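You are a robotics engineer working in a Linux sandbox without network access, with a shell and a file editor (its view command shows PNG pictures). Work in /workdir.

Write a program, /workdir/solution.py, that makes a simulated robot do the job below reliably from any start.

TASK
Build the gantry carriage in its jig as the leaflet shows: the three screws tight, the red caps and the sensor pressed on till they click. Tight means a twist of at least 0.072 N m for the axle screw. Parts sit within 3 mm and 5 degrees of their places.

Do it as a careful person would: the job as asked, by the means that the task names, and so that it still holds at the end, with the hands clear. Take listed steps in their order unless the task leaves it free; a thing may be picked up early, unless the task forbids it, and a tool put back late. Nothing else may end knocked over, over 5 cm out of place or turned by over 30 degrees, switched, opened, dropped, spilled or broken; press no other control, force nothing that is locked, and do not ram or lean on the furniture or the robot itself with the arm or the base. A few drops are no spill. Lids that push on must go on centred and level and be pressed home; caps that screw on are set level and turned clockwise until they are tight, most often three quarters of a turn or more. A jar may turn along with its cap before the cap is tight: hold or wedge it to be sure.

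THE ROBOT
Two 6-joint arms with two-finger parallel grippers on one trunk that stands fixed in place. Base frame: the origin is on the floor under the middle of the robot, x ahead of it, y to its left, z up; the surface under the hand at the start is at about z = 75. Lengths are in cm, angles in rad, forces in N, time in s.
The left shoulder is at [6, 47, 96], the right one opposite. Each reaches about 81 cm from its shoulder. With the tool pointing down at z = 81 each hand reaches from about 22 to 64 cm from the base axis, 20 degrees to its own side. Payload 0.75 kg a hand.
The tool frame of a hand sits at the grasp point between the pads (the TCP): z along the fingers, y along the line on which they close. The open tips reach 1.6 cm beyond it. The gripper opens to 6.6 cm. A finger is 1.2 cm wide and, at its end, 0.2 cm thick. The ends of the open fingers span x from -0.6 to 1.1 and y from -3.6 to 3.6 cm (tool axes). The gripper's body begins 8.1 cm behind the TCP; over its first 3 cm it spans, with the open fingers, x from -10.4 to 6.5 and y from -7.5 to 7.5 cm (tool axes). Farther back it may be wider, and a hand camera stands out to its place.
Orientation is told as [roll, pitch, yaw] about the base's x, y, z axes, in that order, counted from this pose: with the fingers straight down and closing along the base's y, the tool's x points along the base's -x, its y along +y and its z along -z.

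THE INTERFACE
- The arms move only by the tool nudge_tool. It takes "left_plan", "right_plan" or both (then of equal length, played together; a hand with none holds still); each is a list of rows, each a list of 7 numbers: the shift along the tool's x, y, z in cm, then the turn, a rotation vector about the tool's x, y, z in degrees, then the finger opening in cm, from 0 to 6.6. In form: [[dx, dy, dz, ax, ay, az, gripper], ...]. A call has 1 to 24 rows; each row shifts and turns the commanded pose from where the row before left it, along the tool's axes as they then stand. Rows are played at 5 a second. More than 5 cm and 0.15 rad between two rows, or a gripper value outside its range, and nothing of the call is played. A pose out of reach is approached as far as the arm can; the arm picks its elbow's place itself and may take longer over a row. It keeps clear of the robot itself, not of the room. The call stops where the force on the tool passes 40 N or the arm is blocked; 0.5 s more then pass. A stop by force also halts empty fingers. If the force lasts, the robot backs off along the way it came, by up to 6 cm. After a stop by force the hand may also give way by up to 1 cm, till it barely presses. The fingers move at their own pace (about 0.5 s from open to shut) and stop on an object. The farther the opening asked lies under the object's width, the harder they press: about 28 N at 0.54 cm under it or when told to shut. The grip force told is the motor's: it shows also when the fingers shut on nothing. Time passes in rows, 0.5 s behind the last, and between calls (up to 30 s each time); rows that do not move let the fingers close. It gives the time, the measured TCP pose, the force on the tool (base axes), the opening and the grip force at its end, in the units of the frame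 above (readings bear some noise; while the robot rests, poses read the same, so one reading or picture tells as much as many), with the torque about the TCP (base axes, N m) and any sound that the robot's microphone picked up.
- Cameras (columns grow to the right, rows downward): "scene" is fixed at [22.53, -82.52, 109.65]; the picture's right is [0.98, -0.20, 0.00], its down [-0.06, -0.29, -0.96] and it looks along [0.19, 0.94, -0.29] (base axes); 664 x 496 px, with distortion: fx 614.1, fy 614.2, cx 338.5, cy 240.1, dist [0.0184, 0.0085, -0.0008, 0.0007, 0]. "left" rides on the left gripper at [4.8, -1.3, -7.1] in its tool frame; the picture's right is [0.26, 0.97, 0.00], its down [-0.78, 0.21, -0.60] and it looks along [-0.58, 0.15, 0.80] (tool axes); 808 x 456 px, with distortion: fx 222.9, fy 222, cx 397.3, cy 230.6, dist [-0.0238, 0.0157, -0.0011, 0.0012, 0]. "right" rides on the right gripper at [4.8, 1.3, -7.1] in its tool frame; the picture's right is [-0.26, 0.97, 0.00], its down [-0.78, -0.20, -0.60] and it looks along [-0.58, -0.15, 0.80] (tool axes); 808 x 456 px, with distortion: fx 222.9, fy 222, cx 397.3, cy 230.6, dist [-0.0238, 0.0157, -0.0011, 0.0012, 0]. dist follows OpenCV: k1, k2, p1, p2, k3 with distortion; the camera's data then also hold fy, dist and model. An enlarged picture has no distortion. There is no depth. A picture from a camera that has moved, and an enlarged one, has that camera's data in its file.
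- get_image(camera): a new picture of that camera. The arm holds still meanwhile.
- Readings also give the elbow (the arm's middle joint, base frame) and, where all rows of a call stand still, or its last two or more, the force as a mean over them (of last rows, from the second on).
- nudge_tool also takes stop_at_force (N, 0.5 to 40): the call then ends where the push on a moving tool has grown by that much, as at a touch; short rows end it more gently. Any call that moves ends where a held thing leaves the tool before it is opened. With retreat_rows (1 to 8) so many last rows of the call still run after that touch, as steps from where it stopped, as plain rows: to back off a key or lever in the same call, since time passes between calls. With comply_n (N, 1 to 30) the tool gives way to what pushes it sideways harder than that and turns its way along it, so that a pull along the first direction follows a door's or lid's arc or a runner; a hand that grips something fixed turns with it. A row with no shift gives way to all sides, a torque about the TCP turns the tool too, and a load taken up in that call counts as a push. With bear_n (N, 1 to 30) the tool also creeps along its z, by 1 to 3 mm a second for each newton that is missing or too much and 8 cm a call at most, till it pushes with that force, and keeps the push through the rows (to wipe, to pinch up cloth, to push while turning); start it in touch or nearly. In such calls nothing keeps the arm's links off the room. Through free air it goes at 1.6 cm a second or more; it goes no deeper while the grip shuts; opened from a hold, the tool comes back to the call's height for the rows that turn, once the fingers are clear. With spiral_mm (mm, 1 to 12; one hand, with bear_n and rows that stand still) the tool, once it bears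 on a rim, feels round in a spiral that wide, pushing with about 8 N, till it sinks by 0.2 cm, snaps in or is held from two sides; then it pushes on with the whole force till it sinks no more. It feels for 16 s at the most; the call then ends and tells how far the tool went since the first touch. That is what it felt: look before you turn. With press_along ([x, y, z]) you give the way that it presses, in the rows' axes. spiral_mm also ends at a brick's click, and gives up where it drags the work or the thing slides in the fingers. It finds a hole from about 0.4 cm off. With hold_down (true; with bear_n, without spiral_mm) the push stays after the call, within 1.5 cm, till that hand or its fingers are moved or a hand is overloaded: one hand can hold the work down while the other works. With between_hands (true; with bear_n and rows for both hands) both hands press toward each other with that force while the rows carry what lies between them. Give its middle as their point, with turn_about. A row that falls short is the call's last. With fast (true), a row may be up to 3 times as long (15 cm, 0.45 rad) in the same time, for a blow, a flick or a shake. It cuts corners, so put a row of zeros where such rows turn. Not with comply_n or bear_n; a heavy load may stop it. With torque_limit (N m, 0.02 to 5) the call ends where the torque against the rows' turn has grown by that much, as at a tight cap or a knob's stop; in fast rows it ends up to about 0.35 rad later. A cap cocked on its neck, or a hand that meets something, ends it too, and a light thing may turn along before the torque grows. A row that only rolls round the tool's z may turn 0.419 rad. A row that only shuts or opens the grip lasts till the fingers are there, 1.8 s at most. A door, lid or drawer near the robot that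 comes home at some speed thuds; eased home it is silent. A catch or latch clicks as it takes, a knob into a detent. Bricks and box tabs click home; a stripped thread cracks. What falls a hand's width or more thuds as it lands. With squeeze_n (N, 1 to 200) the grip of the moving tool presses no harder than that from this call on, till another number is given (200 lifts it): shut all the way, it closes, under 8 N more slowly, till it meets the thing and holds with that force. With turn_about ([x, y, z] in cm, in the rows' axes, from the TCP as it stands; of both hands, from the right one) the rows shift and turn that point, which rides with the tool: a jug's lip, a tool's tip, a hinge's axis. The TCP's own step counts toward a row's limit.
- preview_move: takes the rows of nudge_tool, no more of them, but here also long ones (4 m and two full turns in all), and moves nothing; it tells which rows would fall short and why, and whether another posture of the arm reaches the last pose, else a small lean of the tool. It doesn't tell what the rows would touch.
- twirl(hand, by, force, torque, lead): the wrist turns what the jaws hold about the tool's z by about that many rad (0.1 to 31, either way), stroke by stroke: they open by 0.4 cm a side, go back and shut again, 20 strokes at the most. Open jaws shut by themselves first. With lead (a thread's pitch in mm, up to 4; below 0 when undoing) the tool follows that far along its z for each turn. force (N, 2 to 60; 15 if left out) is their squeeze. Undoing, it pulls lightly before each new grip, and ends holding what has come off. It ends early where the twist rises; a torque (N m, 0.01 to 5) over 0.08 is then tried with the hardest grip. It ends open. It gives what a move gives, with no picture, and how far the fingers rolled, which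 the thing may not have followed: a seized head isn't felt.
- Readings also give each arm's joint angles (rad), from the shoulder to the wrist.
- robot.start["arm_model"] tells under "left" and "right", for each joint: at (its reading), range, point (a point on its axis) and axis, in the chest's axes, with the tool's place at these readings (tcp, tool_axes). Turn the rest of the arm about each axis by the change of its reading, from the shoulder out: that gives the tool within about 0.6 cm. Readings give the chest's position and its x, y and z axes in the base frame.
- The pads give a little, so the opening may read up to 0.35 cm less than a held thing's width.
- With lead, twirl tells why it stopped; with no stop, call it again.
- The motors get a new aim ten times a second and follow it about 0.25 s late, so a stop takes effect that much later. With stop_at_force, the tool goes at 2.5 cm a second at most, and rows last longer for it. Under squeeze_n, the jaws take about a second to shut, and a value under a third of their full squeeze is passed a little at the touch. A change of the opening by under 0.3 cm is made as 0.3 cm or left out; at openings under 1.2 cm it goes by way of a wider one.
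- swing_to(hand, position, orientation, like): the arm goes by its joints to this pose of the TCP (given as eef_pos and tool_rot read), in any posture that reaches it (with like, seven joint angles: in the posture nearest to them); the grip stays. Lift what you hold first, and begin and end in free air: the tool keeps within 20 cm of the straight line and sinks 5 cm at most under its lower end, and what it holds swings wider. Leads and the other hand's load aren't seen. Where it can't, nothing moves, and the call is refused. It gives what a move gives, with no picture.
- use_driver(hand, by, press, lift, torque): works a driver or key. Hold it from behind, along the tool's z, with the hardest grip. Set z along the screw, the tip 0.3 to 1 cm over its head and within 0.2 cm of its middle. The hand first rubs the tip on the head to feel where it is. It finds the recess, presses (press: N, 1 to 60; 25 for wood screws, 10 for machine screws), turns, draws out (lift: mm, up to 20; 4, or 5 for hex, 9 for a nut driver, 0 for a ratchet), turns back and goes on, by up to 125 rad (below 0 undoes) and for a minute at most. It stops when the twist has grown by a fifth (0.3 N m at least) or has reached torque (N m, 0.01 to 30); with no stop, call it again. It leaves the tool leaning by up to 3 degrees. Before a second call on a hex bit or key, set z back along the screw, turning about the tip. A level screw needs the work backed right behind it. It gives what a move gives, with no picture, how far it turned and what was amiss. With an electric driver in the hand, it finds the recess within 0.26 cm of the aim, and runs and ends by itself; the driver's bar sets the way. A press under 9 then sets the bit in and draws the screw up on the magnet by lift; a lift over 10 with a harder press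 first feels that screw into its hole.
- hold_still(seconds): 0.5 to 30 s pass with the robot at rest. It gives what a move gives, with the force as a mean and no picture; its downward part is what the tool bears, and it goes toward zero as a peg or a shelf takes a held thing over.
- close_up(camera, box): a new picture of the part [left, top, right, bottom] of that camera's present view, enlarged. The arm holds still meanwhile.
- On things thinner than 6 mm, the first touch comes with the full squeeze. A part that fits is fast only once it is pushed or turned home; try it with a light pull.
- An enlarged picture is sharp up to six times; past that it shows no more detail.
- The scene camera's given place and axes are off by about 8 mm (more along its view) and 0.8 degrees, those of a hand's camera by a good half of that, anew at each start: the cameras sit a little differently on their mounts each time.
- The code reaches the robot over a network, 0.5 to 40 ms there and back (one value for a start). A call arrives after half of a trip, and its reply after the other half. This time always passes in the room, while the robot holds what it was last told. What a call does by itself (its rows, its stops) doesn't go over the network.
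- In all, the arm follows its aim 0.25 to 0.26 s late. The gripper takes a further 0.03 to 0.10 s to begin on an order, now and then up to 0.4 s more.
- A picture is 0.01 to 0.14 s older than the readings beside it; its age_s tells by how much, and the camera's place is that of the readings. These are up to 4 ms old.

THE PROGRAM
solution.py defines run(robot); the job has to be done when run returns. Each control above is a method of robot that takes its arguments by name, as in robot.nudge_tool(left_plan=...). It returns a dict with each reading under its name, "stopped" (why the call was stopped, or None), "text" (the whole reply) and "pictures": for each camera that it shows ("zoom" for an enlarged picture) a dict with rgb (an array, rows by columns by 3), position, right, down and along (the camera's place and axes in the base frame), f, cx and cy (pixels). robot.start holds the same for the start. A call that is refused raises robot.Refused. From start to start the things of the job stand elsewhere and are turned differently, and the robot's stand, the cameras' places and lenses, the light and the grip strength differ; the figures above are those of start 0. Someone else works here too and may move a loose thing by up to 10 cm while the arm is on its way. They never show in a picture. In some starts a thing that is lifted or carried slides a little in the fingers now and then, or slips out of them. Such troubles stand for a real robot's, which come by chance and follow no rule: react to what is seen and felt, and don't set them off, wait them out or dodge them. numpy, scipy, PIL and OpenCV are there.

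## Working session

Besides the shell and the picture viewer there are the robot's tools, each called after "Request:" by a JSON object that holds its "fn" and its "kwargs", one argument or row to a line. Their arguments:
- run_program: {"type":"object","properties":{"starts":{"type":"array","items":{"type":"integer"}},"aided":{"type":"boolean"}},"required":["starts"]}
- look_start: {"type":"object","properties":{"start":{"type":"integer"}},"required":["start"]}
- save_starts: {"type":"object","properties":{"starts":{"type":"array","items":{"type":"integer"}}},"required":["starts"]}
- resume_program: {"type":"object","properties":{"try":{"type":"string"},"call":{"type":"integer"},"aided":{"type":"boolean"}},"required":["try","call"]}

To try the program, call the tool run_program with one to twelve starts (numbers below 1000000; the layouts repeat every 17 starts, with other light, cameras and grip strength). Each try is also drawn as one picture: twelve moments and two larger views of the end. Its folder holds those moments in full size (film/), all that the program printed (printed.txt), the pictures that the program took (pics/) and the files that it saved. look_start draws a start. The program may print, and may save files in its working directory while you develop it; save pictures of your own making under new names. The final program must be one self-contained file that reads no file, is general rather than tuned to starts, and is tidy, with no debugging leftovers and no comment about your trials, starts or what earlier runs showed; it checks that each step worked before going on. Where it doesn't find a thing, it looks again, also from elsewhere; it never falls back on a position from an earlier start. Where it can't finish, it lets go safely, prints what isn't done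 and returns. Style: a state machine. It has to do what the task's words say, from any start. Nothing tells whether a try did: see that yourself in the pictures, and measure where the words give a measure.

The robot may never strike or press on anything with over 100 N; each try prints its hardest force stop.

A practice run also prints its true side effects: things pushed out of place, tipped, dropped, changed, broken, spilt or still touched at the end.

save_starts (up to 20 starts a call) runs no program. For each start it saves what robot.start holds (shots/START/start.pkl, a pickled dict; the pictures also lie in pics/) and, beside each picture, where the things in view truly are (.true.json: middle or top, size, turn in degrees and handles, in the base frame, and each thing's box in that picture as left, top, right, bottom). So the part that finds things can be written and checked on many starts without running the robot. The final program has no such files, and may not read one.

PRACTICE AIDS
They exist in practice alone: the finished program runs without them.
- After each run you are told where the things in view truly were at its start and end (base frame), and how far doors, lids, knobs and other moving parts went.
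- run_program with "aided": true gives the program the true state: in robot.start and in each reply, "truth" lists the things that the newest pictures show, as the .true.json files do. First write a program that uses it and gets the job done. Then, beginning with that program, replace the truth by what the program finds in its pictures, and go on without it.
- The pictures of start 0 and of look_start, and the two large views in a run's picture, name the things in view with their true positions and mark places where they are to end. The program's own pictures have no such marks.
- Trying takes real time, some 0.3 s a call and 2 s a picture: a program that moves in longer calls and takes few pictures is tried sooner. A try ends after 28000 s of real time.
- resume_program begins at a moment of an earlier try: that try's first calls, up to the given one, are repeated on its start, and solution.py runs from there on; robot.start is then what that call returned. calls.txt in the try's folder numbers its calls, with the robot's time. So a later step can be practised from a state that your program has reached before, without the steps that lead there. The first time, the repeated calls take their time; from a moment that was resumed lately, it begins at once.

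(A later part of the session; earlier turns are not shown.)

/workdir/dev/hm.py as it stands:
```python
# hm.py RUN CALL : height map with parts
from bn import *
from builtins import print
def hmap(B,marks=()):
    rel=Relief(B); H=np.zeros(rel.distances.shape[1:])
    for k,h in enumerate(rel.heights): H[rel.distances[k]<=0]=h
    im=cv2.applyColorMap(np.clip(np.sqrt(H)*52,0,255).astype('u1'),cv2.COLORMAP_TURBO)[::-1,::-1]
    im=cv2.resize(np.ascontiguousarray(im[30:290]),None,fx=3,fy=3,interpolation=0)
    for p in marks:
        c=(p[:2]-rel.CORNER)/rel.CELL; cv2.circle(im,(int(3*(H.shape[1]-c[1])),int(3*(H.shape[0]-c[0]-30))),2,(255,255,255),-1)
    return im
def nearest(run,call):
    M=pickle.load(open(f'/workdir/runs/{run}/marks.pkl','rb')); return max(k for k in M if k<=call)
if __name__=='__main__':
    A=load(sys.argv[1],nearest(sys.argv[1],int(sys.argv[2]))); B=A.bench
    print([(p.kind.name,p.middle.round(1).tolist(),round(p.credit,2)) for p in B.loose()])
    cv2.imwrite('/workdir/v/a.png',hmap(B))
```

```bash
cd /workdir/dev/src; cat 85_steps.py; sed -n 1,330p 90_assembly.py
```

```text
# ---------------------------------------------------------------------------------------- leaflet

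class State(Enum):
    PREPARE = auto()
    NEXT_STEP = auto()
    SEARCH = auto()
    CLEAR = auto()
    PLAN = auto()
    SIGHT_POSTS = auto()
    APPROACH = auto()
    DRAG = auto()
    PICK = auto()
    SET_DOWN = auto()
    FIT = auto()
    PRESS = auto()
    INSPECT = auto()
    LOOK_AGAIN = auto()
    LAY_PLATE = auto()
    INSPECT_PLATE = auto()
    SHIFT_PLATE = auto()
    TAKE_DRIVER = auto()
    LIFT_DRIVER = auto()
    AIM_DRIVER = auto()
    DRIVE = auto()
    RETURN_DRIVER = auto()
    STEP_DONE = auto()
    RECOVER = auto()
    RECOVER_DRIVER = auto()
    FINISH = auto()
    DONE = auto()


@dataclass
class Step:
    """A step of the job, the state it begins in and the place of its part on the jig or on the plate."""
    name: str
    begins: State
    kind: Kind = None
    place: np.ndarray = None
    lead_in: float = 0.0  # how far above its place the part engages
    on_plate: bool = False


LAYING_PLATE = Step(PLATE.name, State.PLAN, PLATE, shift(POST_TOP * UP))
TAKING_DRIVER = Step('taking the electric driver', State.TAKE_DRIVER, DRIVER)


def leaflet():
    posts = list(zip(('rear left', 'rear right', 'front'), POSTS))
    pins = list(zip(('left', 'right'), PINS))
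    spacers = (ROUND_SPACER, ROUND_SPACER, HEX_SPACER)
    yield Step('laying the parts ready', State.CLEAR)
    for layer, kinds, z in (('lower ', spacers, 1.4), ('', (WHEEL,) * 3, 2.4), ('upper ', spacers, 3.5)):
        for (name, post), kind in zip(posts, kinds):
            yield Step(f'{layer}{kind.name} on the {name} post', State.PLAN, kind, shift([*post, z]) @ turn(2, deg(30)),
                       POST_TOP - z)
    yield LAYING_PLATE
    for name, post in posts:
        yield Step(f'{SCREW.name} in the {name} post', State.PLAN, SCREW, shift([*post, 0]), PLATE_TOP, True)
    yield TAKING_DRIVER
    for name, post in posts:
        yield Step(f'tightening the {name} screw', State.AIM_DRIVER, DRIVER, shift([*post, 0]), on_plate=True)
    yield Step('putting the electric driver back', State.RETURN_DRIVER, DRIVER)
    for name, pin in pins:
        yield Step(f'{IDLER.name} on the {name} pin', State.PLAN, IDLER, shift([*pin, PIN_FOOT]), PIN_TOP - PIN_FOOT, True)
    yield Step(SENSOR.name, State.PLAN, SENSOR, shift([*STUD, PLATE_TOP]), STUD_TOP - PLATE_TOP, True)
    for name, pin in pins:
        yield Step(f'{CAP.name} on the {name} pin', State.PLAN, CAP, shift([*pin, 2.3]), PIN_TOP - 2.3, True)


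# ---------------------------------------------------------------------------------- state machine

class Assembly:
    """Each state has a method of its name, which does its work, checks it and returns the next state."""
    # How often a state may be entered for one step of the leaflet before the job is given up.
    PATIENCE = {State.PREPARE: 3, State.SEARCH: 4, State.PLAN: 40, State.PRESS: 4, State.SHIFT_PLATE: 6,
                State.TAKE_DRIVER: 6, State.LIFT_DRIVER: 8, State.AIM_DRIVER: 10, State.RETURN_DRIVER: 4, State.RECOVER: 20}
    MOST_TROUBLES = 80

    def __init__(self, robot):
        self.robot = robot
        self.hands = [Hand(robot, 'left'), Hand(robot, 'right')]
        self.steps = list(leaflet())
        self.state, self.visits = State.PREPARE, Counter()
        self.step, self.hand = self.steps[0], self.hands[0]
        self.bench = self.move = self.part = None
        self.posts = self.plate = None  # the poses of the jig and the plate as the working hand last saw them
        self.in_hand = None  # the held part's pose in the tool frame
        self.searches = self.troubles = 0

    def advance(self):
        self.visits[self.state] += 1
        if self.visits[self.state] > self.PATIENCE.get(self.state, np.inf) or self.troubles > self.MOST_TROUBLES:
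            self.state = State.FINISH
        try:
            self.state = getattr(self, self.state.name.lower())()
        except (Trouble, self.robot.Refused, ValueError, cv2.error) as trouble:
            isinstance(trouble, (ValueError, cv2.error)) and print(__import__('traceback').format_exc()[-700:])  # DEV
            print(f'{self.step.name}: {trouble}')
            self.troubles += 1
            self.state = State.DONE if self.state is State.FINISH else State.RECOVER

    # .................................................................................... moving

    @property
    def laid_plate(self):
        return next(part for part in self.bench.parts if part.kind is PLATE and part.fitted)

    @property
    def support(self):
        """The shape and pose of what the present step's part goes onto."""
        return (PLATE_SHAPE, self.laid_plate.pose) if self.step.on_plate else (JIG, self.bench.jig)

    def travel(self, hand, posture):
        """Takes a hand to a posture, with the other one out of its way."""
        for other in self.hands:
            if other is not hand and abs(other.posture - parked(other)).max() > 0.1:
                self.go(other, parked(other))
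        self.go(hand, posture)

    def go(self, hand, posture):
        held = self.part if self.in_hand is not None and hand is self.hand else None
        surface = gripper_cloud(hand, max(hand.grip, hand.opening))
        if held:
            surface = np.vstack([surface, cloud(apply(self.in_hand, held.kind.shape.surface), 0.5, 0.4)])
        relief = Relief(self.bench, held)
        if not np.isfinite(posture).all() or relief.room(hand, posture[None], surface) < -1.0:
            raise Trouble(f'the {hand.name} hand cannot get there')
        way, stride = relief.route(hand, posture, surface)
        print('      way', origin(hand.arm.pose(way)).round().tolist(), stride)  # DEV
        hand.follow(way, stride=stride)
        hand.rest()

    def holds_part(self):
        return self.in_hand is not None and self.move.grasp.holds(self.hand.opening)

    def grip_part(self, pose):
        """Shuts the fingers on the part, which lies at this pose."""
        hand, grasp = self.hand, self.move.grasp
        hand.set_fingers(0.0)
        print('    gripped', hand.opening, 10 * hand.miss(pose @ grasp.pose, TIP)[3:])  # DEV
        if not grasp.holds(hand.opening):
            raise Trouble(f'the {self.part.kind.name} was not gripped')
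        in_hand = invert(hand.pose) @ pose
        self.in_hand = shift([0, -apply(in_hand, apply(grasp.pose, TIP))[1], 0]) @ in_hand

    def let_go(self):
        self.part.pose = self.hand.pose @ self.in_hand
        self.hand.set_fingers(self.move.grasp.width + GAP)
        self.in_hand = None

    def graze(self):
        """Lowers the fingertips onto the mat beside a low part. Where they touch tells how far off the part is."""
        hand, move = self.hand, self.move
        sight = self.part.middle - origin(hand.pose @ hand.mount())
        tool = move.source @ move.grasp.pose
        lean = tool[:3, 2] * (1, 1, 0)
        tool = shift(lean * max(norm(lean) - 0.3, 0)) @ tool  # leaning fingers have to reach further round the part
        tool = lifted(tool, apply(move.source, self.part.kind.shape.points)[:, 2].min()
                      - apply(tool, fingers(hand.grip, 0.3).points)[:, 2].min())
        hand.settle(lifted(tool, 0.5), across=0.12, height=0.2, tries=3)
        felt = hand.sink(tool, TIP, 0.6)
        print('    felt %.2f' % felt, 10 * hand.miss(tool, TIP)[3:])  # DEV
        slide = shift(sight * np.clip(felt, -0.6, 0.4) / sight[2])
        move.source, tool = slide @ move.source, slide @ tool
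        hand.settle(lifted(tool, 0.2), across=0.1, height=0.15, tries=4, push=0)
        hand.step_towards(lifted(tool, -0.05), push=1 + 8 * abs(tool[2, 1]))
        if hand.miss(tool, TIP)[5] < -0.15:
            hand.sink(tool, TIP, 0)

    def draw_bit(self):
        """Draws the bit out of the recess, turning it back within its play so that it does not bind."""
        hand = self.hand
        for _ in range(4):
            hand.rest()
            tip = shift(origin(hand.pose @ self.in_hand))
            tool = tip @ turn(2, deg(3)) @ invert(tip) @ hand.pose
            hand.follow(hand.arm.solve(lifted(tool, np.array([0, 0, 0.5, 1.0, 1.6, 2.2]))), push=0)
            print('    drawn', -hand.miss(tool, TIP)[5], hand.force)  # DEV
            if hand.miss(tool, TIP)[5] < -1.2:
                return hand.rest()
        raise Trouble('the bit sticks in the screw')

    def release_driver(self):
        """Opens the fingers and draws the hand straight back from the driver."""
        hand = self.hand
        hand.payload, hand.grip, self.in_hand, self.move = 0.0, Hand.OPEN, None, None
        self.bench.parts = [part for part in self.bench.parts if part.kind is not DRIVER]
        hand.rest()
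        hand.follow(hand.arm.solve(hand.pose @ shift(np.outer((-1.5, -3, -5, -7), UP))))
        hand.rest()

    # ................................................................................... looking

    def sight(self, picture, shape, pose):
        """Where the jig or the plate, which is thought to be at this pose, shows in a picture."""
        if self.in_hand is not None:
            self.part.pose = self.hand.pose @ self.in_hand
        options = dict(sigma=spread(0.5, 0.6), screens=self.bench.screens(picture, shape), reach=6)
        match = picture.match(shape, pose, slide=12, **options)
        if match.score < 0.8:
            guesses = [match.pose, *shift(np.vstack([circle(0.35, 0, corners=6), circle(0.7, 0, corners=8)])) @ pose]
            match = picture.best_match(shape, guesses, **options)
        print('    support %.2f' % match.score, 10 * origin(invert(pose) @ match.pose), np.degrees(to_twist(invert(pose) @ match.pose)[:3]))  # DEV
        if match.score < 0.6:
            raise Trouble('the carriage cannot be made out')
        return match.pose

    def sight_support(self):
        return self.sight(self.hand.look(), *self.support)

    def look_over_posts(self):
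        """A picture from just above where the plate is laid."""
        self.travel(self.hand, self.hand.arm.solve(lifted(self.move.target @ self.move.grasp.pose, HOVER)))
        return self.hand.look()

    def sight_part(self):
        """Looks closely at the part to be moved; tells whether it lies as the move assumes."""
        bench, move, part, kind = self.bench, self.move, self.part, self.part.kind
        picture = self.hand.zoom(part.middle + lathe([(kind.radius + 0.8, z) for z in (-0.8, 0.8)]))
        match = bench.locate(picture, kind, [move.source], 1.0)
        print('    located %.2f' % match.score, 10 * (origin(match.pose) - origin(move.source)))  # DEV
        if len(kind.tips) > 1 and match.score < 0.9:
            place = np.r_[apply(match.pose, kind.middle)[:2], bench.level]
            other = bench.locate(picture, kind, kind.guesses(place, 0), 0.5)
            if (other.score > max(match.score + 0.04, kind.least_score)
                    and angle_between(other.pose[:3, 2], match.pose[:3, 2]) > deg(20)):
                print('    lies otherwise %.2f %.2f' % (other.score, match.score))  # DEV
                part.pose = kind.settled(other.pose, bench.level)
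                return False
        if match.score < kind.least_score - 0.07:
            bench.parts.remove(part)
            bench.scan(self.hand)
            return False
        turned = norm(to_twist(match.pose @ invert(move.source))[:3])
        move.source, part.pose = match.pose, kind.settled(match.pose, bench.level)
        return turned < deg(12)

    def sight_held(self, fresh=False):
        """Measures how the part sits between the fingers. An earlier measure stands unless the part has slid."""
        hand, kind = self.hand, self.part.kind
        if not self.holds_part():
            raise Trouble(f'the {kind.name} has slipped out of the fingers')
        picture = hand.zoom(apply(hand.pose @ self.in_hand, kind.middle + 1.6 * (kind.shape.points - kind.middle)))
        pivot, scale = picture.tool @ shift(apply(self.in_hand @ self.move.grasp.pose, TIP)), picture.focal[0] / 10
        options = dict(screens=picture.screens(0.08), pivot=pivot, reach=int(0.07 * scale) + 3)
        crosswise = np.cross(self.in_hand[:3, 2], [0, 1, 0])
        sways, slips, sigma = (0,), np.zeros((1, 3)), spread((1, 6, 1), (0.2, 0.04, 0.08))
        if kind is SCREW:
            sways, slips, sigma = (0, -10, 10), np.outer((0, -0.1, 0.1), (1, 0, 0)), spread(6, (0.2, 0.04, 0.08))
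        elif kind is PLATE:
            slips, sigma = np.outer((0, -0.5, 0.5, 1.0), UP), spread((1, 6, 1), (0.4, 0.04, 0.4))
        guesses = [pivot @ from_twist(np.r_[deg(sway * crosswise + [0, pitch, 0]), slip]) @ invert(pivot)
                   @ picture.tool @ self.in_hand for pitch in (0, -10, 10) for sway in sways for slip in slips]
        match = max(picture.best_match(kind.close_shape, guesses, sigma, **options),
                    picture.best_match(kind.close_shape, guesses[::len(sways)], sigma, slide=int(0.35 * scale), **options),
                    key=lambda match: match.score)
        print('    held %.2f' % match.score, 10 * (origin(invert(picture.tool) @ match.pose) - origin(self.in_hand)), np.degrees(to_twist(invert(picture.tool) @ match.pose @ invert(self.in_hand))[:3]))  # DEV
        if not fresh and kind is not PLATE:
            unmoved = picture.match(kind.close_shape, guesses[0], spread(0.1, 0.005), **options)
            print('    unmoved %.2f' % unmoved.score)  # DEV
            if unmoved.score > max(match.score - 0.12, 0.45):
                return
        if match.score < (0.7 if kind is PLATE else 0.5):
            raise Trouble(f'the {kind.name} does not sit between the fingers')
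        self.in_hand = invert(picture.tool) @ match.pose

    def sight_screw(self, picture, screens):
        """The match of the present step's screw in its hole, loose or run down."""
        loose = self.plate @ self.step.place
        match = picture.best_match(SCREW_SHAPE, lifted(loose, -np.linspace(0, SCREW_TRAVEL, 4)), spread(1, (0.08, 0.08, 0.2)),
                                   screens=[*screens, (PLATE_SHAPE, self.plate, 0)], reach=8, slide=10)
        print('    head %.2f' % match.score, origin(invert(loose) @ match.pose))  # DEV
        return match

    @staticmethod
    def sight_driver(picture, guess, sigma, screens=()):
        match = picture.best_match(DRIVER_SHAPE, lifted(guess, np.array([0, -0.7, 0.7])), sigma, slide=20, reach=8,
                                   screens=[*picture.screens(), *screens], pivot=guess @ shift(DRIVER_GRIP * UP))
        print('    driver %.2f' % match.score, 10 * origin(invert(guess) @ match.pose), np.degrees(to_twist(invert(guess) @ match.pose)[:3]))  # DEV
        if match.score < 0.7:
            raise Trouble('the electric driver cannot be made out')
        return match.pose

    def sight_standing_driver(self):
        stand = self.bench.jig @ STAND_PLACE
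        return self.sight_driver(self.hand.look(), stand @ DRIVER_PLACE, spread(1.5, 1.0), [(STAND_BLOCK, stand, 0.1)])

    def sight_held_driver(self):
        """Measures how the driver sits between the fingers. Returns the picture."""
        if not self.holds_part():
            raise Trouble('the electric driver has slipped out of the fingers')
        picture = self.hand.look()
        self.in_hand = invert(picture.tool) @ self.sight_driver(picture, picture.tool @ self.in_hand,
                                                                spread((0.5, 3, 0.5), (0.5, 0.05, 0.7)))
        return picture

    # .................................................................................... states

    def prepare(self):
        self.bench = None
        bench = Bench(calibrate(self.hands).jig)
        survey(self.hands, bench)
        self.bench = bench
        print('parts', [len(self.bench.loose(kind)) for kind in KINDS])  # DEV
        return State.NEXT_STEP

    def next_step(self):
        if not self.steps:
            return State.FINISH
        self.step = self.steps[0]
        if self.in_hand is None:
            self.move = None
        return self.step.begins

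    def search(self):
        """Surveys the bench again, each time from other places."""
        for hand in self.hands:
            self.go(hand, parked(hand))
        self.searches += 1
        if self.visits[State.SEARCH] == 3:
            self.bench.parts = [part for part in self.bench.parts if part.fitted]
        offset = 4 * np.array([np.cos(2.4 * self.searches), np.sin(2.4 * self.searches)])
        survey(self.hands, self.bench, offset, by_borders=self.visits[State.SEARCH] % 2 == 0)
        print('parts', [len(self.bench.loose(kind)) for kind in KINDS])  # DEV
        return State.NEXT_STEP

    def begin(self, move):
        self.move, self.hand, self.part = move, move.hand, move.part
        self.hand.grip = move.grasp.width + GAP
        print('    move', self.hand.name, move.part.kind.name, move.purpose.name, 'rough' * move.grasp.rough, '%.1f' % move.cost, origin(move.source), origin(move.target), 'tilts', [round(np.degrees(angle_between((p @ move.grasp.pose)[:3, 2], -UP))) for p in (move.source, move.target)])  # DEV
        return State.SIGHT_POSTS if move.purpose is Purpose.FIT and move.part.kind is PLATE else State.APPROACH

    def clear(self):
        """Sees that all parts are there, and takes those from their places that would be hard to pick in their turn."""
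        placings = [step for step in self.steps if step.begins is State.PLAN]
        wanted = Counter(step.kind for step in placings)
        if self.visits[State.SEARCH] < 2 and any(len(self.bench.loose(kind)) < wanted[kind] for kind in KINDS):
            return State.SEARCH
        built = [(step.kind.shape, lifted(self.bench.jig, POST_TOP * step.on_plate) @ step.place) for step in placings]
        for kind in KINDS if self.visits[State.CLEAR] < 16 else ():
            last = max(k for k, step in enumerate(placings) if step.kind is kind)
            for part in self.bench.loose(kind)[:wanted[kind]]:
                if picking_costs(self.hands, Relief(self.bench, part, built[:last]), part, kind).min() > AWKWARD:
                    move = plan_freeing(self.hands, Relief(self.bench, part), part)
                    if np.isfinite(move.cost):
                        return self.begin(move)
        return State.STEP_DONE

    def plan(self):
        """Chooses among the surest parts: one that can be fitted at once, else by way of other places."""
        if self.step.kind is SCREW and self.visits[State.FIT] >= 2:  # the plate may have shifted on the posts
            self.laid_plate.fitted = False
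            self.steps.insert(0, LAYING_PLATE)
            return State.NEXT_STEP
        seat = self.support[1] @ self.step.place
        wanted = sum(step.kind is self.step.kind and step.begins is State.PLAN for step in self.steps)
        choices = [(self.hands, Relief(self.bench, part), part) for part in self.bench.loose(self.step.kind)[:wanted]]
        for planner, limit in ((partial(plan_move, seat=seat, lead_in=self.step.lead_in, relays=False), RELAY_COST + 2),
                               (partial(plan_move, seat=seat, lead_in=self.step.lead_in, relays=True), np.inf),
                               (plan_freeing, np.inf)):
            moves = [move for choice in choices if (move := planner(*choice)).cost < limit]
            if moves:
                return self.begin(min(moves, key=lambda move: move.cost))
        print('    no move for', [part.middle for part in self.bench.loose(self.step.kind)])  # DEV
        return State.SEARCH

    def sight_posts(self):
        """Sees where the jig is from the posture in which the plate will be laid, for the plate will hide it."""
        self.posts = self.sight(self.look_over_posts(), JIG, self.bench.jig)
        return State.APPROACH

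    def approach(self):
        hand, move = self.hand, self.move
        self.travel(hand, hand.arm.solve(lifted(move.source @ move.grasp.pose, HOVER)))
        planned = self.part.middle
        self.bench.scan(hand)
        move.source = shift(self.part.middle - planned) @ move.source
        if self.part not in self.bench.parts or not self.sight_part():
            return State.NEXT_STEP
        hand.settle(lifted(move.source @ move.grasp.pose, 1.3), across=0.2, height=0.3)
        if self.part.kind is SCREW:
            hand.rest()
            if not self.sight_part():
                return State.NEXT_STEP
        return State.DRAG if move.purpose is Purpose.DRAG else State.PICK

    def drag(self):
        """Drags the part over the mat with the shut fingertips, and looks where it has got to."""
        hand, move = self.hand, self.move
        tool, way = move.source @ move.grasp.pose, origin(move.target - move.source) * (1, 1, 0)
        hand.settle(lifted(tool, 0.4), across=0.12, height=0.2, tries=3)
        felt = hand.sink(tool, TIP, 0.8)
        print('    felt %.2f' % felt, 10 * hand.miss(tool, TIP)[3:])  # DEV
        hand.follow(hand.arm.solve(shift(np.linspace(way / 20, way, 20)) @ lifted(tool, felt)), push=3 if self.part.kind is WHEEL else 1)
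        print('    dragged', 10 * hand.miss(shift(way) @ tool, TIP)[3:], hand.force)  # DEV
        hand.rise(HOVER)
        self.part.pose = move.target
        self.go(hand, parked(hand))
        self.bench.parts.remove(self.part)
```

```bash
cd /workdir/dev/src; sed -n 331,700p 90_assembly.py
```

```text
        survey([hand], self.bench, near=self.part.middle)
        return State.NEXT_STEP

    def pick(self):
        hand, move = self.hand, self.move
        if self.part.kind is SCREW or move.grasp.rough:
            self.graze()
        else:
            hand.step_towards(lifted(move.source @ move.grasp.pose, 0.5))
            hand.settle(move.source @ move.grasp.pose, across=0.1, height=0.1, tries=4, push=0)
        self.grip_part(move.source)
        hand.rise(HOVER)
        hand.rest()
        if not move.grasp.rough:
            self.sight_held(fresh=True)
        elif not self.holds_part():
            raise Trouble(f'the {self.part.kind.name} has slipped out of the fingers')
        return State.SET_DOWN if move.purpose is Purpose.RELAY else State.LAY_PLATE if self.part.kind is PLATE else State.FIT

    def put_down(self, tool):
        """Lowers the held part onto the bench, where the tool has about this pose, and lets go."""
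        self.hand.sink(tool, TIP, 0.8)
        self.hand.rest()
        self.let_go()
        self.part.pose = self.part.kind.settled(self.part.pose, self.bench.level)
        self.hand.rise(HOVER)

    def set_down(self):
        hand, tool = self.hand, self.move.target @ self.move.grasp.pose
        self.travel(hand, hand.arm.solve(lifted(tool, HOVER)))
        hand.step_towards(lifted(tool, 1.5 if self.part.kind is PLATE else 0.9), push=0)
        self.put_down(tool)
        return State.NEXT_STEP

    def feel_in(self, tool):
        """Lowers the held part onto its post or into its hole until the tool is at this pose; tells whether it went."""
        hand, point, lead_in = self.hand, origin(self.in_hand), self.step.lead_in
        hand.settle(lifted(tool, lead_in + 0.25), point, across=0.12, height=0.12, tries=3)
        for depth in (0.45, 1.0):
            if depth < lead_in and hand.wobble_towards(lifted(tool, lead_in - depth), point, 0.1) > depth / 2:
                return False
        if self.part.kind.clicks:
            hand.wobble_towards(tool, point, 0.05)
            return True
        return any(hand.wobble_towards(lifted(tool, -0.2), point, radius) < 0.45 for radius in (0.05, 0.12, 0.2))

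    def fit(self):
        hand, kind, lead_in = self.hand, self.part.kind, self.step.lead_in
        place = invert(self.support[1]) @ self.move.target
        self.travel(hand, hand.arm.solve(lifted(self.move.target @ invert(self.in_hand), lead_in + 1.5)))
        hand.heard_click = False
        for attempt in range(12):
            self.sight_held()
            tool = shift(spiral(attempt - 2) / 2) @ self.sight_support() @ place @ invert(self.in_hand)
            if self.feel_in(tool):
                print('    attempts', attempt + 1, 'stays above', -10 * hand.miss(tool, origin(self.in_hand))[5])  # DEV
                if kind.clicks:
                    hand.push_home((7, 11, 15))
                self.let_go()
                self.part.pose, self.part.fitted = self.move.target, True
                hand.rise(lead_in + 1.5)
                return State.PRESS if kind.clicks and not hand.heard_click else State.INSPECT
            hand.rise(hand.miss(tool, origin(self.in_hand))[5] + lead_in + 0.8)
            hand.rest()
        raise Trouble(f'the {kind.name} does not go on')

    def press(self):
        """Presses the part home from above, harder and harder until it clicks."""
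        kind = self.part.kind
        hand, opening, grasp = pressing_grasp(self.hands, Relief(self.bench, self.part), kind, self.part.pose)
        self.hand, hand.grip, hand.heard_click = hand, opening, False
        place = invert(self.support[1]) @ self.part.pose @ grasp
        self.travel(hand, hand.arm.solve(lifted(self.part.pose @ grasp, self.step.lead_in + 1.5)))
        tool = self.sight_support() @ place
        hand.settle(lifted(tool, self.step.lead_in + 0.2), across=0.08, height=0.15)
        hand.step_towards(lifted(tool, self.step.lead_in / 2), push=0)
        hand.step_towards(tool, push=2)
        hand.push_home((10, 15, 20, 24, 28) if kind.clicks else (4, 8))
        hand.rise(self.step.lead_in + 1.5)
        hand.grip = 3.5
        return State.INSPECT

    def inspect(self):
        """Sees that the part sits in its place."""
        hand, kind = self.hand, self.part.kind
        hand.rest()
        support = self.sight_support()
        seat = support @ self.step.place
        picture = hand.zoom(apply(seat, kind.middle + 1.5 * (kind.shape.points - kind.middle)))
        if kind is SCREW:
            self.plate = support
            return State.STEP_DONE if self.sight_screw(picture, picture.screens()).score > 0.55 else State.LOOK_AGAIN
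        match = picture.best_match(kind.shape, lifted(seat, np.array([0, 0.5])), spread((1, 1, 5), (0.1, 0.1, 0.5)),
                                   screens=picture.screens(), reach=14)
        print('    inspected %.2f' % match.score, 10 * origin(invert(seat) @ match.pose), np.degrees(to_twist(invert(seat) @ match.pose)[:3]), hand.heard_click)  # DEV
        if kind.clicks and hand.heard_click:
            return State.STEP_DONE
        height = origin(invert(seat) @ match.pose)[2]
        if match.score < 0.4 or height < -0.7:
            return State.LOOK_AGAIN
        flush = height < (0.2 if kind.clicks else 0.4)
        return State.STEP_DONE if flush and self.visits[State.PRESS] >= 2 * kind.clicks else State.PRESS

    def look_again(self):
        """Looks from elsewhere for a part that does not show in its place, and in the end gives it up."""
        hand, middle, looks = self.hand, self.part.middle, self.visits[State.LOOK_AGAIN] % len(JIG_VIEWS)
        if not looks:
            self.bench.parts.remove(self.part)
            raise Trouble(f'the {self.part.kind.name} is not in its place')
        self.travel(hand, overlooking(hand, middle, middle[2] + 6, JIG_VIEWS[looks - 1]))
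        return State.INSPECT

    def lay_plate(self):
        hand, seat = self.hand, self.posts @ self.step.place
        self.travel(hand, hand.arm.solve(lifted(seat @ invert(self.in_hand), 1.5)))
        self.sight_held()
        tool, point = seat @ invert(self.in_hand), origin(self.in_hand)
        hand.settle(lifted(tool, 0.3), point, across=0.05, height=0.15, tries=6)
        hand.step_towards(lifted(tool, -0.05), point, push=1)
        hand.settle(tool, point, across=0.04, height=0.2, tries=4, push=1)
        print('    laid', 10 * hand.miss(tool, point)[3:], np.degrees(hand.miss(tool, point)[:3]))  # DEV
        if abs(hand.miss(tool, point)[5]) > 0.4:
            raise Trouble('the plate does not come to lie on the posts')
        self.let_go()
        self.part.pose, self.part.fitted = self.move.target, True
        hand.rise(HOVER)
        return State.INSPECT_PLATE

    def inspect_plate(self):
        """Sees that the holes of the plate lie over the posts."""
        seat, holes = self.posts @ self.step.place, np.c_[POSTS, np.zeros(3)]
        self.plate = self.sight(self.look_over_posts(), PLATE_SHAPE, seat)
        offset = from_twist(to_twist(invert(seat) @ self.plate) * [0, 0, 1, 1, 1, 0])
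        self.part.pose = self.bench.jig @ self.step.place @ offset
        worst = norm(apply(offset, holes) - holes, axis=1).max()
        print('    worst hole %.2f' % worst)  # DEV
        return State.SHIFT_PLATE if worst > 0.09 + 0.025 * self.visits[State.SHIFT_PLATE] else State.STEP_DONE

    def shift_plate(self):
        """Takes the plate up once more, to lay it better."""
        hand, tool = self.hand, self.plate @ self.move.grasp.pose
        hand.settle(lifted(tool, 1.3), across=0.15, height=0.3, tries=3)
        hand.settle(tool, across=0.08, height=0.15, push=0)
        self.grip_part(self.plate)
        self.part.fitted = False
        hand.rise(1.0)
        return State.LAY_PLATE

    def take_driver(self):
        """Grips the electric driver from the side."""
        hand, grasp = self.hands[1], DRIVER.grasps[0]
        self.hand, hand.grip = hand, Hand.OPEN
        home, tries = self.bench.jig @ STAND_PLACE @ DRIVER_PLACE, self.visits[State.TAKE_DRIVER] - 1
        self.travel(hand, hand.arm.solve(home @ shift([-7, 1.5 * np.sin(2.4 * tries), tries % 3]) @ grasp.pose))
        home = self.sight_standing_driver()
        self.part = Part(DRIVER, home, fitted=True)
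        self.move = Move(hand, self.part, grasp, home, home, Purpose.RELAY, 0.0)
        hand.follow(hand.arm.solve(home @ shift(np.outer((-7, -5, -3, -1.5, 0), (1, 0, 0))) @ grasp.pose))
        hand.settle(home @ grasp.pose, across=0.1, height=0.2)
        self.grip_part(home)
        hand.payload, self.move.source = DRIVER_WEIGHT, hand.pose @ self.in_hand
        self.bench.parts.append(self.part)
        return State.LIFT_DRIVER

    def lift_driver(self):
        """Lifts the driver out of its stand and notes where it stood."""
        hand, tool = self.hand, self.move.source @ invert(self.in_hand)
        heights = np.arange(1.0, STAND_TOP + 1.5)
        hand.follow(hand.arm.solve(lifted(tool, heights[heights >= min(-hand.miss(tool, TIP)[5], heights[-1])])), push=0)
        hand.rest()
        self.sight_held_driver()
        self.move.source = tool @ self.in_hand
        hand.follow([hand.arm.solve(shift(-7 * self.move.source[:3, 0]) @ hand.pose)])
        return State.STEP_DONE

    def aim_driver(self):
        """Brings the tip of the driver over the head of the screw."""
        hand, head = self.hand, self.step.place @ shift(SCREW_LENGTH * UP)
        attitude = driving_attitude(hand, Relief(self.bench, self.part), origin(self.support[1] @ head))
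        self.travel(hand, hand.arm.solve(moved_to(attitude, origin(self.support[1] @ head) + 2 * UP) @ invert(self.in_hand)))
        self.plate = self.sight(self.sight_held_driver(), *self.support)
        hand.settle(moved_to(attitude, origin(self.plate @ head) + 1.2 * UP) @ invert(self.in_hand), origin(self.in_hand),
                    across=0.15, height=0.25, tries=3)
        hand.rest()
        picture = hand.zoom(apply(self.plate @ head, lathe([(1.2, -1), (1.2, 4)])))
        driver = picture.tool @ self.in_hand
        driver = picture.match(DRIVER_SHAPE, driver, spread((0.3, 0.3, 0.2), 0.03), reach=8, pivot=lifted(driver, 10)).pose
        print('    tip', 10 * (origin(driver) - origin(picture.tool @ self.in_hand)))  # DEV
        self.in_hand = invert(picture.tool) @ driver
        screw = self.sight_screw(picture, [(DRIVER_SHAPE, driver, 0.05)])
        aim = apply(screw.pose, SCREW_LENGTH * UP) if screw.score > 0.6 else origin(self.plate @ head)
        self.move.target = moved_to(attitude, aim + 0.6 * spiral(self.visits[State.DRIVE] - 1))
        return State.DRIVE

    def drive(self):
        """Presses the driver, which starts under pressure, into the head and follows it down until the clutch clicks.

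        A click that comes before the screw has gone its whole way counts only when it is heard a second time.
        """
        hand, tip, tool = self.hand, origin(self.in_hand), self.move.target @ invert(self.in_hand)
        hand.settle(lifted(tool, 0.35), tip, across=0.07, height=0.15)
        SCENE(self, 'a', self.move.target)  # DEV
        for height in (-0.05, -0.2):
            hand.step_towards(lifted(tool, height), tip, push=0)
        SCENE(self, 'b', self.move.target)  # DEV
        hand.heard_click = False
        for push in np.minimum(np.arange(4, 50, 2), 14):
            hand.step_towards(lifted(tool, -hand.miss(tool, tip)[5] - 0.15), tip, push=push)
            if hand.heard_click:
                break
        SCENE(self, 'c', self.move.target)  # DEV
        print('    ends at %.2f' % -hand.miss(tool, tip)[5], hand.heard_click)  # DEV
        run_down = hand.miss(tool, tip)[5] > SCREW_TRAVEL + 0.15
        self.draw_bit()
        SCENE(self, 'd', self.move.target)  # DEV
        if not hand.heard_click:
            raise Trouble('the clutch does not click')
        return State.STEP_DONE if run_down or self.visits[State.DRIVE] > 1 else State.AIM_DRIVER

    def return_driver(self):
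        """Feels the driver back into its hole in the stand, lets go and sees that it stands."""
        hand, home = self.hand, self.move.source
        over = lifted(home, STAND_TOP + 1)
        if norm((origin(hand.pose @ self.in_hand) - origin(over))[:2]) > 3:
            self.travel(hand, hand.arm.solve(over @ shift([-7, 0, 0]) @ invert(self.in_hand)))
            hand.follow(hand.arm.solve(over @ shift(np.outer((-4, -2, 0), (1, 0, 0))) @ invert(self.in_hand)))
        else:
            hand.rise(origin(over - hand.pose @ self.in_hand)[2])
        for attempt in range(12):
            hand.rest()
            self.sight_held_driver()
            tip, tool = origin(self.in_hand), shift(3 * spiral(attempt)) @ home @ invert(self.in_hand)
            hand.settle(lifted(tool, STAND_TOP), tip, across=0.1, height=0.2, tries=4)
            SCENE(self, 'r', lifted(home, STAND_TOP))  # DEV
            for height in STAND_TOP - np.array([0.8, 1.6]):
                hand.step_towards(lifted(tool, height), tip, push=0)
            if -hand.miss(tool, tip)[5] < STAND_TOP - 1.1:
                break
            hand.rise(1.2)
        else:
            raise Trouble('the driver does not go into its stand')
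        hand.follow(hand.arm.solve(lifted(tool, np.linspace(STAND_TOP - 2.5, 0.5, 6))), push=0)
        hand.settle(tool, tip, across=0.2, height=0.12, tries=3, push=0)
        if hand.miss(tool, tip)[5] < -1.5:
            raise Trouble('the driver sticks in its stand')
        self.release_driver()
        self.sight_standing_driver()
        return State.STEP_DONE

    def step_done(self):
        self.steps.pop(0)
        self.visits.clear()
        return State.NEXT_STEP

    def recover(self):
        """Frees the hand after trouble, so that the step can be taken up again."""
        hand, move, bench = self.hand, self.move, self.bench
        if bench is None:
            return State.PREPARE
        if self.step.kind is DRIVER:
            return State.RECOVER_DRIVER
        if move:
            move.part.failed_grasps.append(move.source @ move.grasp.pose)
            move.part.credit *= 0.8
        if self.holds_part():
            hand.rise(1.0)
            move.target = move.source
            return State.SET_DOWN
        lost = self.in_hand is not None
        if lost and move.purpose is Purpose.FIT and norm(origin(hand.pose @ self.in_hand - move.target)[:2]) < 1.5:
            move.part.pose, move.part.fitted = move.target, True  # it may have dropped into its place
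        if move and move.part in bench.loose() and (lost or len(move.part.failed_grasps) > 4):
            bench.parts.remove(move.part)
        self.in_hand = None
        hand.set_fingers(min(max(hand.grip, hand.opening + GAP), Hand.OPEN))
        hand.anchor()
        hand.rise(HOVER)
        hand.rest()
        bench.scan(hand)
        if move and move.part.fitted and move.part in bench.parts:
            return State.INSPECT_PLATE if move.part.kind is PLATE else State.INSPECT
        return State.NEXT_STEP

    def recover_driver(self):
        """Frees the driver after trouble. One that is no longer in the hand is sought in its stand."""
        if self.holds_part():
            self.draw_bit()
            return State.LIFT_DRIVER if self.step is TAKING_DRIVER else State.NEXT_STEP
        if self.steps[0] is not TAKING_DRIVER:
            self.steps.insert(0, TAKING_DRIVER)
        if self.move:
            self.release_driver()
        return State.NEXT_STEP

    def finish(self):
        """Puts back what is still held and takes the hands away."""
        hand = self.hand
        if self.holds_part() and self.part.kind is DRIVER:
            with suppress(Trouble):
                self.return_driver()
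        if self.holds_part():
            tool = self.move.source @ self.move.grasp.pose
            with suppress(Trouble):
                self.travel(hand, hand.arm.solve(lifted(tool, 1.5)))
            self.put_down(lifted(hand.pose, hand.miss(tool, TIP)[5]))
        if hand.opening < 1.2:
            hand.set_fingers(1.6)
        for hand in self.hands if self.bench else ():
            with suppress(Trouble):
                hand.rise(HOVER)
                self.go(hand, parked(hand))
        return State.DONE


def run(robot):
    assembly = Assembly(robot)
    while assembly.state is not State.DONE:
        assembly.advance()
    print('Not done: ' + '; '.join(step.name for step in assembly.steps) if assembly.steps else 'The carriage is built.')
```

```bash
cd /workdir/dev; cat dbg.py; echo ------; cat st.py; echo ------; cat t68.py; echo -----; cat t73.py; echo ----; cat m.py; df -h /workdir | tail -1; ls ../runs | tail -30
```

```text
# development helpers (not part of the final program)
import os,sys,pickle,time,io,copy,traceback,zlib,builtins; sys.path.insert(0,'/workdir/dev')
import sol
from sol import *
np.set_printoptions(precision=2,suppress=True,linewidth=220)
LOG=[]; TEXT=[]; LIVE=[]; T0=time.time()
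def log(*a):
    f=io.StringIO(); builtins.print(*a,file=f); TEXT.append(f.getvalue()); LIVE and LIVE[0].write(f.getvalue())
sol.print=log
_init=Picture.__init__
def init(self,hand,data):
    _init(self,hand,data)
    if data is not hand.lens:
        d=dict(data); os.makedirs('img',exist_ok=True); cv2.imwrite('img/%d.jpg'%len(LOG),d['rgb'],[cv2.IMWRITE_JPEG_QUALITY,98,cv2.IMWRITE_JPEG_SAMPLING_FACTOR,cv2.IMWRITE_JPEG_SAMPLING_FACTOR_444]); d['rgb']=None
        self.index=len(LOG); LOG.append(dict(hand=hand.name,joints=hand.joints,opening=hand.opening,data=d,cal=hand.calibration,fits=[],time=hand.reply['time_s']))
        log('      pic #%d'%self.index)
Picture.__init__=init
NAMES={id(s):k.name for k in (*KINDS,DRIVER) for s in (k.shape,k.close_shape)}; NAMES[id(JIG)]='jig'
def note(self,name,m):
    if hasattr(self,'index'): LOG[self.index]['fits'].append((name,m.pose,m.score))
    return m
_match=Picture.match; _ms=Picture.match_screw
Picture.match=lambda self,shape,*a,**k: note(self,NAMES.get(id(shape),'fingers'),_match(self,shape,*a,**k))
Picture.match_screw=lambda self,*a,**k: note(self,'axle screw',_ms(self,*a,**k))
FR=[]; WALL=[]; TRUTH=[]; LIMIT=[900]
_learn=Friction.learn; _follow=Hand.follow
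def follow(self,postures,push=None,stride=3.5):
    before=self.joints; aim0=self.aim; _follow(self,postures,push,stride)
    FR.append(dict(hand=self.name,before=before,aim0=aim0,after=self.joints,aim=self.aim,push=push,want=postures[-1]-self.correction(self.joints),prev=postures[-2]-self.correction(self.joints) if len(postures)>1 else before,load=self.arm.load(self.joints),time=self.reply['time_s'],force=self.force))
Hand.follow=follow
SC=[0]
def SCENE(A,name,pose,half=42):
    if not SC[0]: return
    s=A.robot.start['pictures'].get('scene') or SC[1]; p=origin(pose)-np.array(s['position']); x=p@s['right']/(p@s['along'])*s['f']+s['cx']; y=p@s['down']/(p@s['along'])*s['f']+s['cy']
    r=A.robot.close_up(camera='scene',box=[int(max(x-half*1.33,0)),int(max(y-half,0)),int(min(x+half*1.33,663)),int(min(y+half,495))])['pictures']['zoom']
    n='sc%02d%s'%(SC[0],name); SC[0]+=1; cv2.imwrite(n+'.png',r['rgb'][:,:,::-1]); pickle.dump({k:v for k,v in r.items() if k!='rgb'},open(n+'.pkl','wb')); log('      scene',n)
sol.SCENE=SCENE
class Proxy:
    def __init__(s,robot,calls=0): s.robot=robot; s.calls=calls; s.start=robot.start; s.Refused=robot.Refused; s.time=0
    def __getattr__(s,name):
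        def f(**k):
            if time.time()-T0>LIMIT[0]: raise RuntimeError('watchdog')
            s.calls+=1; t0=time.time(); r=getattr(s.robot,name)(**k); WALL.append((s.calls,name,r.get('time_s',s.time)-s.time,time.time()-t0)); s.time=r.get('time_s',s.time)
            if r.get('truth') and r.get('pictures'): t=r['truth']; TRUTH.append((len(LOG),s.calls,t['things'] if isinstance(t,dict) else t))
            odd=[l for l in r['text'].splitlines() if not l.startswith(('time_s','left_','right_','chest ','left joints','right joints','stops so far','stopped in'))] if name in('nudge_tool','swing_to','hold_still') else []
            if odd or r['stopped']: log('      !!',s.calls,(r['stopped'] or '')[:70],odd)
            return r
        return f
class P(pickle.Pickler):
    def persistent_id(s,o):
        if isinstance(o,Proxy): return 'robot'
        if isinstance(o,Kind): return 'K'+o.name
        if isinstance(o,Shape) and o in dict(JIG_FITTINGS): return 'F%d'%list(dict(JIG_FITTINGS)).index(o)
        if isinstance(o,State): return 'S'+o.name
class U(pickle.Unpickler):
    def persistent_load(s,i): return s.proxy if i=='robot' else JIG_FITTINGS[int(i[1])][0] if i[0]=='F' else State[i[1:]] if i[0]=='S' else next(k for k in (*KINDS,DRIVER) if k.name==i[1:])
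def dump(A):
    for h in A.hands: h.reply={k:v for k,v in h.reply.items() if k!='pictures'}; h.lens['rgb']=np.zeros_like(h.lens['rgb'])
    c=A.bench.carving; cells=c.cells; c.cells=None
    f=io.BytesIO(); P(f).dump(A); c.cells=cells; return zlib.compress(f.getvalue(),1)
def load(run,call,proxy=None):
    u=U(io.BytesIO(zlib.decompress(pickle.load(open(f'/workdir/runs/{run}/marks.pkl','rb'))[call]))); u.proxy=proxy; A=u.load()
    A.bench.carving.cells=Carving(A.bench.level).cells
    S={x.name:x for x in leaflet()}; A.steps=list(S.values())[list(S).index(A.steps[0].name):] if A.steps else []; A.step=A.step and S[A.step.name]
    class R0: start=pickle.load(open(f'/workdir/runs/{run}/data.pkl','rb'))['start']
    F=Assembly(R0)
    if 'hand' not in vars(A) and A.move: A.hand,A.part=A.move.hand,A.move.part
    for h in A.hands:
        if h.friction.state.shape!=Friction().state.shape: h.friction=Friction()
    for new,old in ((F,A),*zip(F.hands,A.hands)):
        for k,v in vars(new).items():
            if not hasattr(old,k): setattr(old,k,v)
    return A
def drive(robot,resume=None,until=lambda A:False,extra=None,pre=None):
    LIVE.append(open('log.txt','w',buffering=1))
    R=Proxy(robot,resume[-1] if resume else 0); marks={}; A=load(*resume[:2],R) if resume else Assembly(R)
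    if resume and len(resume)>2:
        for h in A.hands: h.read(robot.start); h.aim=h.resting_aim()
    if resume:
        for h in A.hands: h.reply['time_s']=0
    SC.append(pickle.load(open(f'/workdir/runs/{resume[0]}/data.pkl','rb'))['start']['pictures']['scene'] if resume else None); robot.start.setdefault('pictures',{})
    if pre: pre(A)
    try:
        while A.state is not State.DONE and not until(A):
            if A.bench: marks[R.calls]=dump(A)
            log(A.state.name,'call',R.calls,'t',R.time,'w',round(time.time()-T0),A.step.name if A.step and A.state.name in('PLAN','TAKE_STANCE','AIM_DRIVER') else '')
            A.advance()
        if extra: marks[R.calls]=dump(A); log('EXTRA call',R.calls); extra(A)
    except Trouble as e: log('TROUBLE',e)
    except Exception: log(traceback.format_exc()[-900:])
    finally:
        pickle.dump(marks,open('marks.pkl','wb')); pickle.dump(FR,open('fr.pkl','wb')); pickle.dump(WALL,open('wall.pkl','wb'))
        start=dict(robot.start)
        if resume: start=pickle.load(open(f'/workdir/runs/{resume[0]}/data.pkl','rb'))['start']
        pickle.dump(dict(pics=LOG,start=start,truth=TRUTH,**(dict(parts=[(p.kind.name,p.pose) for p in A.bench.parts],jig=A.bench.jig,heights=A.bench.carving.heights(A.bench.things())) if A.bench else dict(jig=None))),open('data.pkl','wb'))
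        print('left',len(A.steps),A.state.name,'calls',R.calls,'cpu',round(time.process_time()),'wall',round(time.time()-T0),'recov',sum(t.startswith('RECOVER') for t in TEXT),'|',TEXT[-1].strip()[-150:])
------
# per-run digest: attempts per part, recoveries
import sys,re,glob
for d in sorted(glob.glob(f'/workdir/runs/{sys.argv[1]}_*')):
    out=''; step=''
    for l in open(d+'/log.txt'):
        m=re.match(r'(PLAN|AIM_DRIVER) call \d+ t (\S+) w \d+ (.*)',l)
        if m and m[3]!=step:
            step=m[3]; w=step.split(); out+=' '+(w[0][:2].upper() if w[0] in('starting','tightening') else [x for x in w if x in('spacer','wheel','plate','screw','idler','cap','sensor')][-1][:2])
        if m:=re.match(r'\s+attempts (\d+)',l): out+=m[1]
        if 'move' in l and 'RELAY' in l: out+='R' if 'rough' in l else 'r'
        if l.startswith('DRAG'): out+='D'
        if l.startswith('RECOVER'): out+='!'
        if l.startswith('SEARCH'): out+='?'
        if l.startswith('PRESS'): out+='p'
        if l.startswith('SHIFT'): out+='s'
        if l.startswith('DRIVE '): out+='.'
        if l.startswith('LOOK_AGAIN'): out+='L'
    print(d.split('start')[1],'L%d'%(int(d.split('start')[1])%17),re.sub(r'([.b])\1{2,}',lambda m:m[1]+'x%d'%len(m[0]),out))
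------
from hm import *
import glob
ims=[]
for d in sorted(glob.glob('/workdir/runs/061_*')):
    run=d.split('/')[-1]; A=load(run,nearest(run,9999)); B=A.bench; c=B.carving
    bare=c.shown[:,:,0]&1>0; H=c.heights(B.things())
    im=cv2.applyColorMap(np.clip(np.sqrt(H)*52,0,255).astype('u1'),cv2.COLORMAP_TURBO); im[bare]=(60,120,60)
    im=cv2.resize(np.ascontiguousarray(im[::-1,::-1]),None,fx=4,fy=4,interpolation=0); cv2.putText(im,run[-3:],(5,20),0,.6,(255,255,255)); ims.append(im)
cv2.imwrite('/workdir/v/a.png',np.vstack([np.hstack(ims[k:k+3]) for k in range(0,12,3)]))
-----
from hm import *
import sys
run=sys.argv[1]; c=np.array(eval(sys.argv[2])); r=float(sys.argv[3]); last=None
for call in sorted(pickle.load(open(f'/workdir/runs/{run}/marks.pkl','rb'))):
    if call<int(sys.argv[4]) or call>int(sys.argv[5]): continue
    A=load(run,call); s=[(p.kind.name,p.middle[:2].round(2).tolist(),round(float(p.credit),2)) for p in A.bench.parts if norm(p.middle[:2]-c)<r]
    if s!=last: print(call,A.state.name,s)
    last=s
----
# m.py "run:idx,idx run:idx" cols width gamma
from off import *
ims=[]
for spec in sys.argv[1].split():
    run,idx=spec.split(':'); R=Run(run if 'start' in run else run.replace('_','_start'))
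    ims+=[R.show(i%len(R.L),float(sys.argv[4]) if len(sys.argv)>4 else 1) for i in eval('np.r_[%s]'%idx.replace('-',':'))]
mont(ims,cols=int(sys.argv[2]),w=int(sys.argv[3]))
/dev/vda        252G   15G   67G  19% /
060_start158
060_start160
060_start162
060_start167
061_start163
061_start169
061_start170
061_start171
061_start172
061_start173
061_start174
061_start175
061_start176
061_start177
061_start178
061_start179
062_start181
062_start182
063_start180
063_start183
063_start184
063_start185
063_start186
063_start189
063_start191
063_start193
063_start195
063_start196
063_start203
063_start220
```

```bash
cd /workdir/dev; python3 st.py 063 | cut -c1-220 | head -150
```

```text
180 L10 R sp1 sp1 sp1 wh1 wh1 wh1 sp1 sp1p sp1 pl sc1 scr1 scr1 TI. TI. TI.!!!!!!!!!!!!!!!!!!!!!!!!!!
183 L13  sp1 sp1 sp1 wh1 wh1 wh1 sp1 sp1 sp1 pl sc1 scr1 scr1 TI. TI. TI. id2 id1 ser1 ca1 ca2
184 L14 R sp1 sp1 sp1 wh1 wh1 wh1 sp1 sp1 sp1 pl?????
185 L15  sp1 sp1 sp1 wh1 wh1 wh1 sp2 sp?2 sp1L pl sc1 sc1 scr1 TI. TI. TI. id1 id1 serr2 ca1 ca1p
186 L16 R!R!RR sp1 sp2 sp1 wh1 wh1 wh1 sp1 sp1 sp1 pl scr2 sc1 sc1 TI. TI. TI. id1 id1 serr1 ca1 ca5
189 L2 R sp1 sp2 sp1 wh1 wh1 wh1 sp1 sp?1 sp1 pl sc1 scr1 scr1 TI. TI. TI. id1 id1 serr2 ca1 ca1
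191 L4 R??R!RR sp1 sp1 sp1 wh1 wh2 wh1 sp1 sp?????
193 L6 R sp1 sp1 sp1 wh1 wh1 wh1 sp1 sp2 sp1 pl scr2 sc1 scr1 TI. TI. TI. id1 id1 ser1 ca1 ca1
195 L8  sp1 sp1 sp2 wh2 wh1 wh1 sp1 sp1 sp1 pl?????
196 L9 RR!RR sp1 sp1 sp1 wh1 wh1 wh1 sp1 sp2 sp1 pl sc1 scr1 scR!?????
203 L16 R!RR?R!R!R sp1 sp1 sp1 wh1 wh1 wh1 sp1 sp1 sp1 pl scr1 sc1 sc1 TI. TI. TI. id2 id1 serr1 ca2p ca1
220 L16 R!RR!R!R!R!?R!R!R!!R!?R!R!R! sp!!!!!!!!!!!!!!!!!!!!!
```

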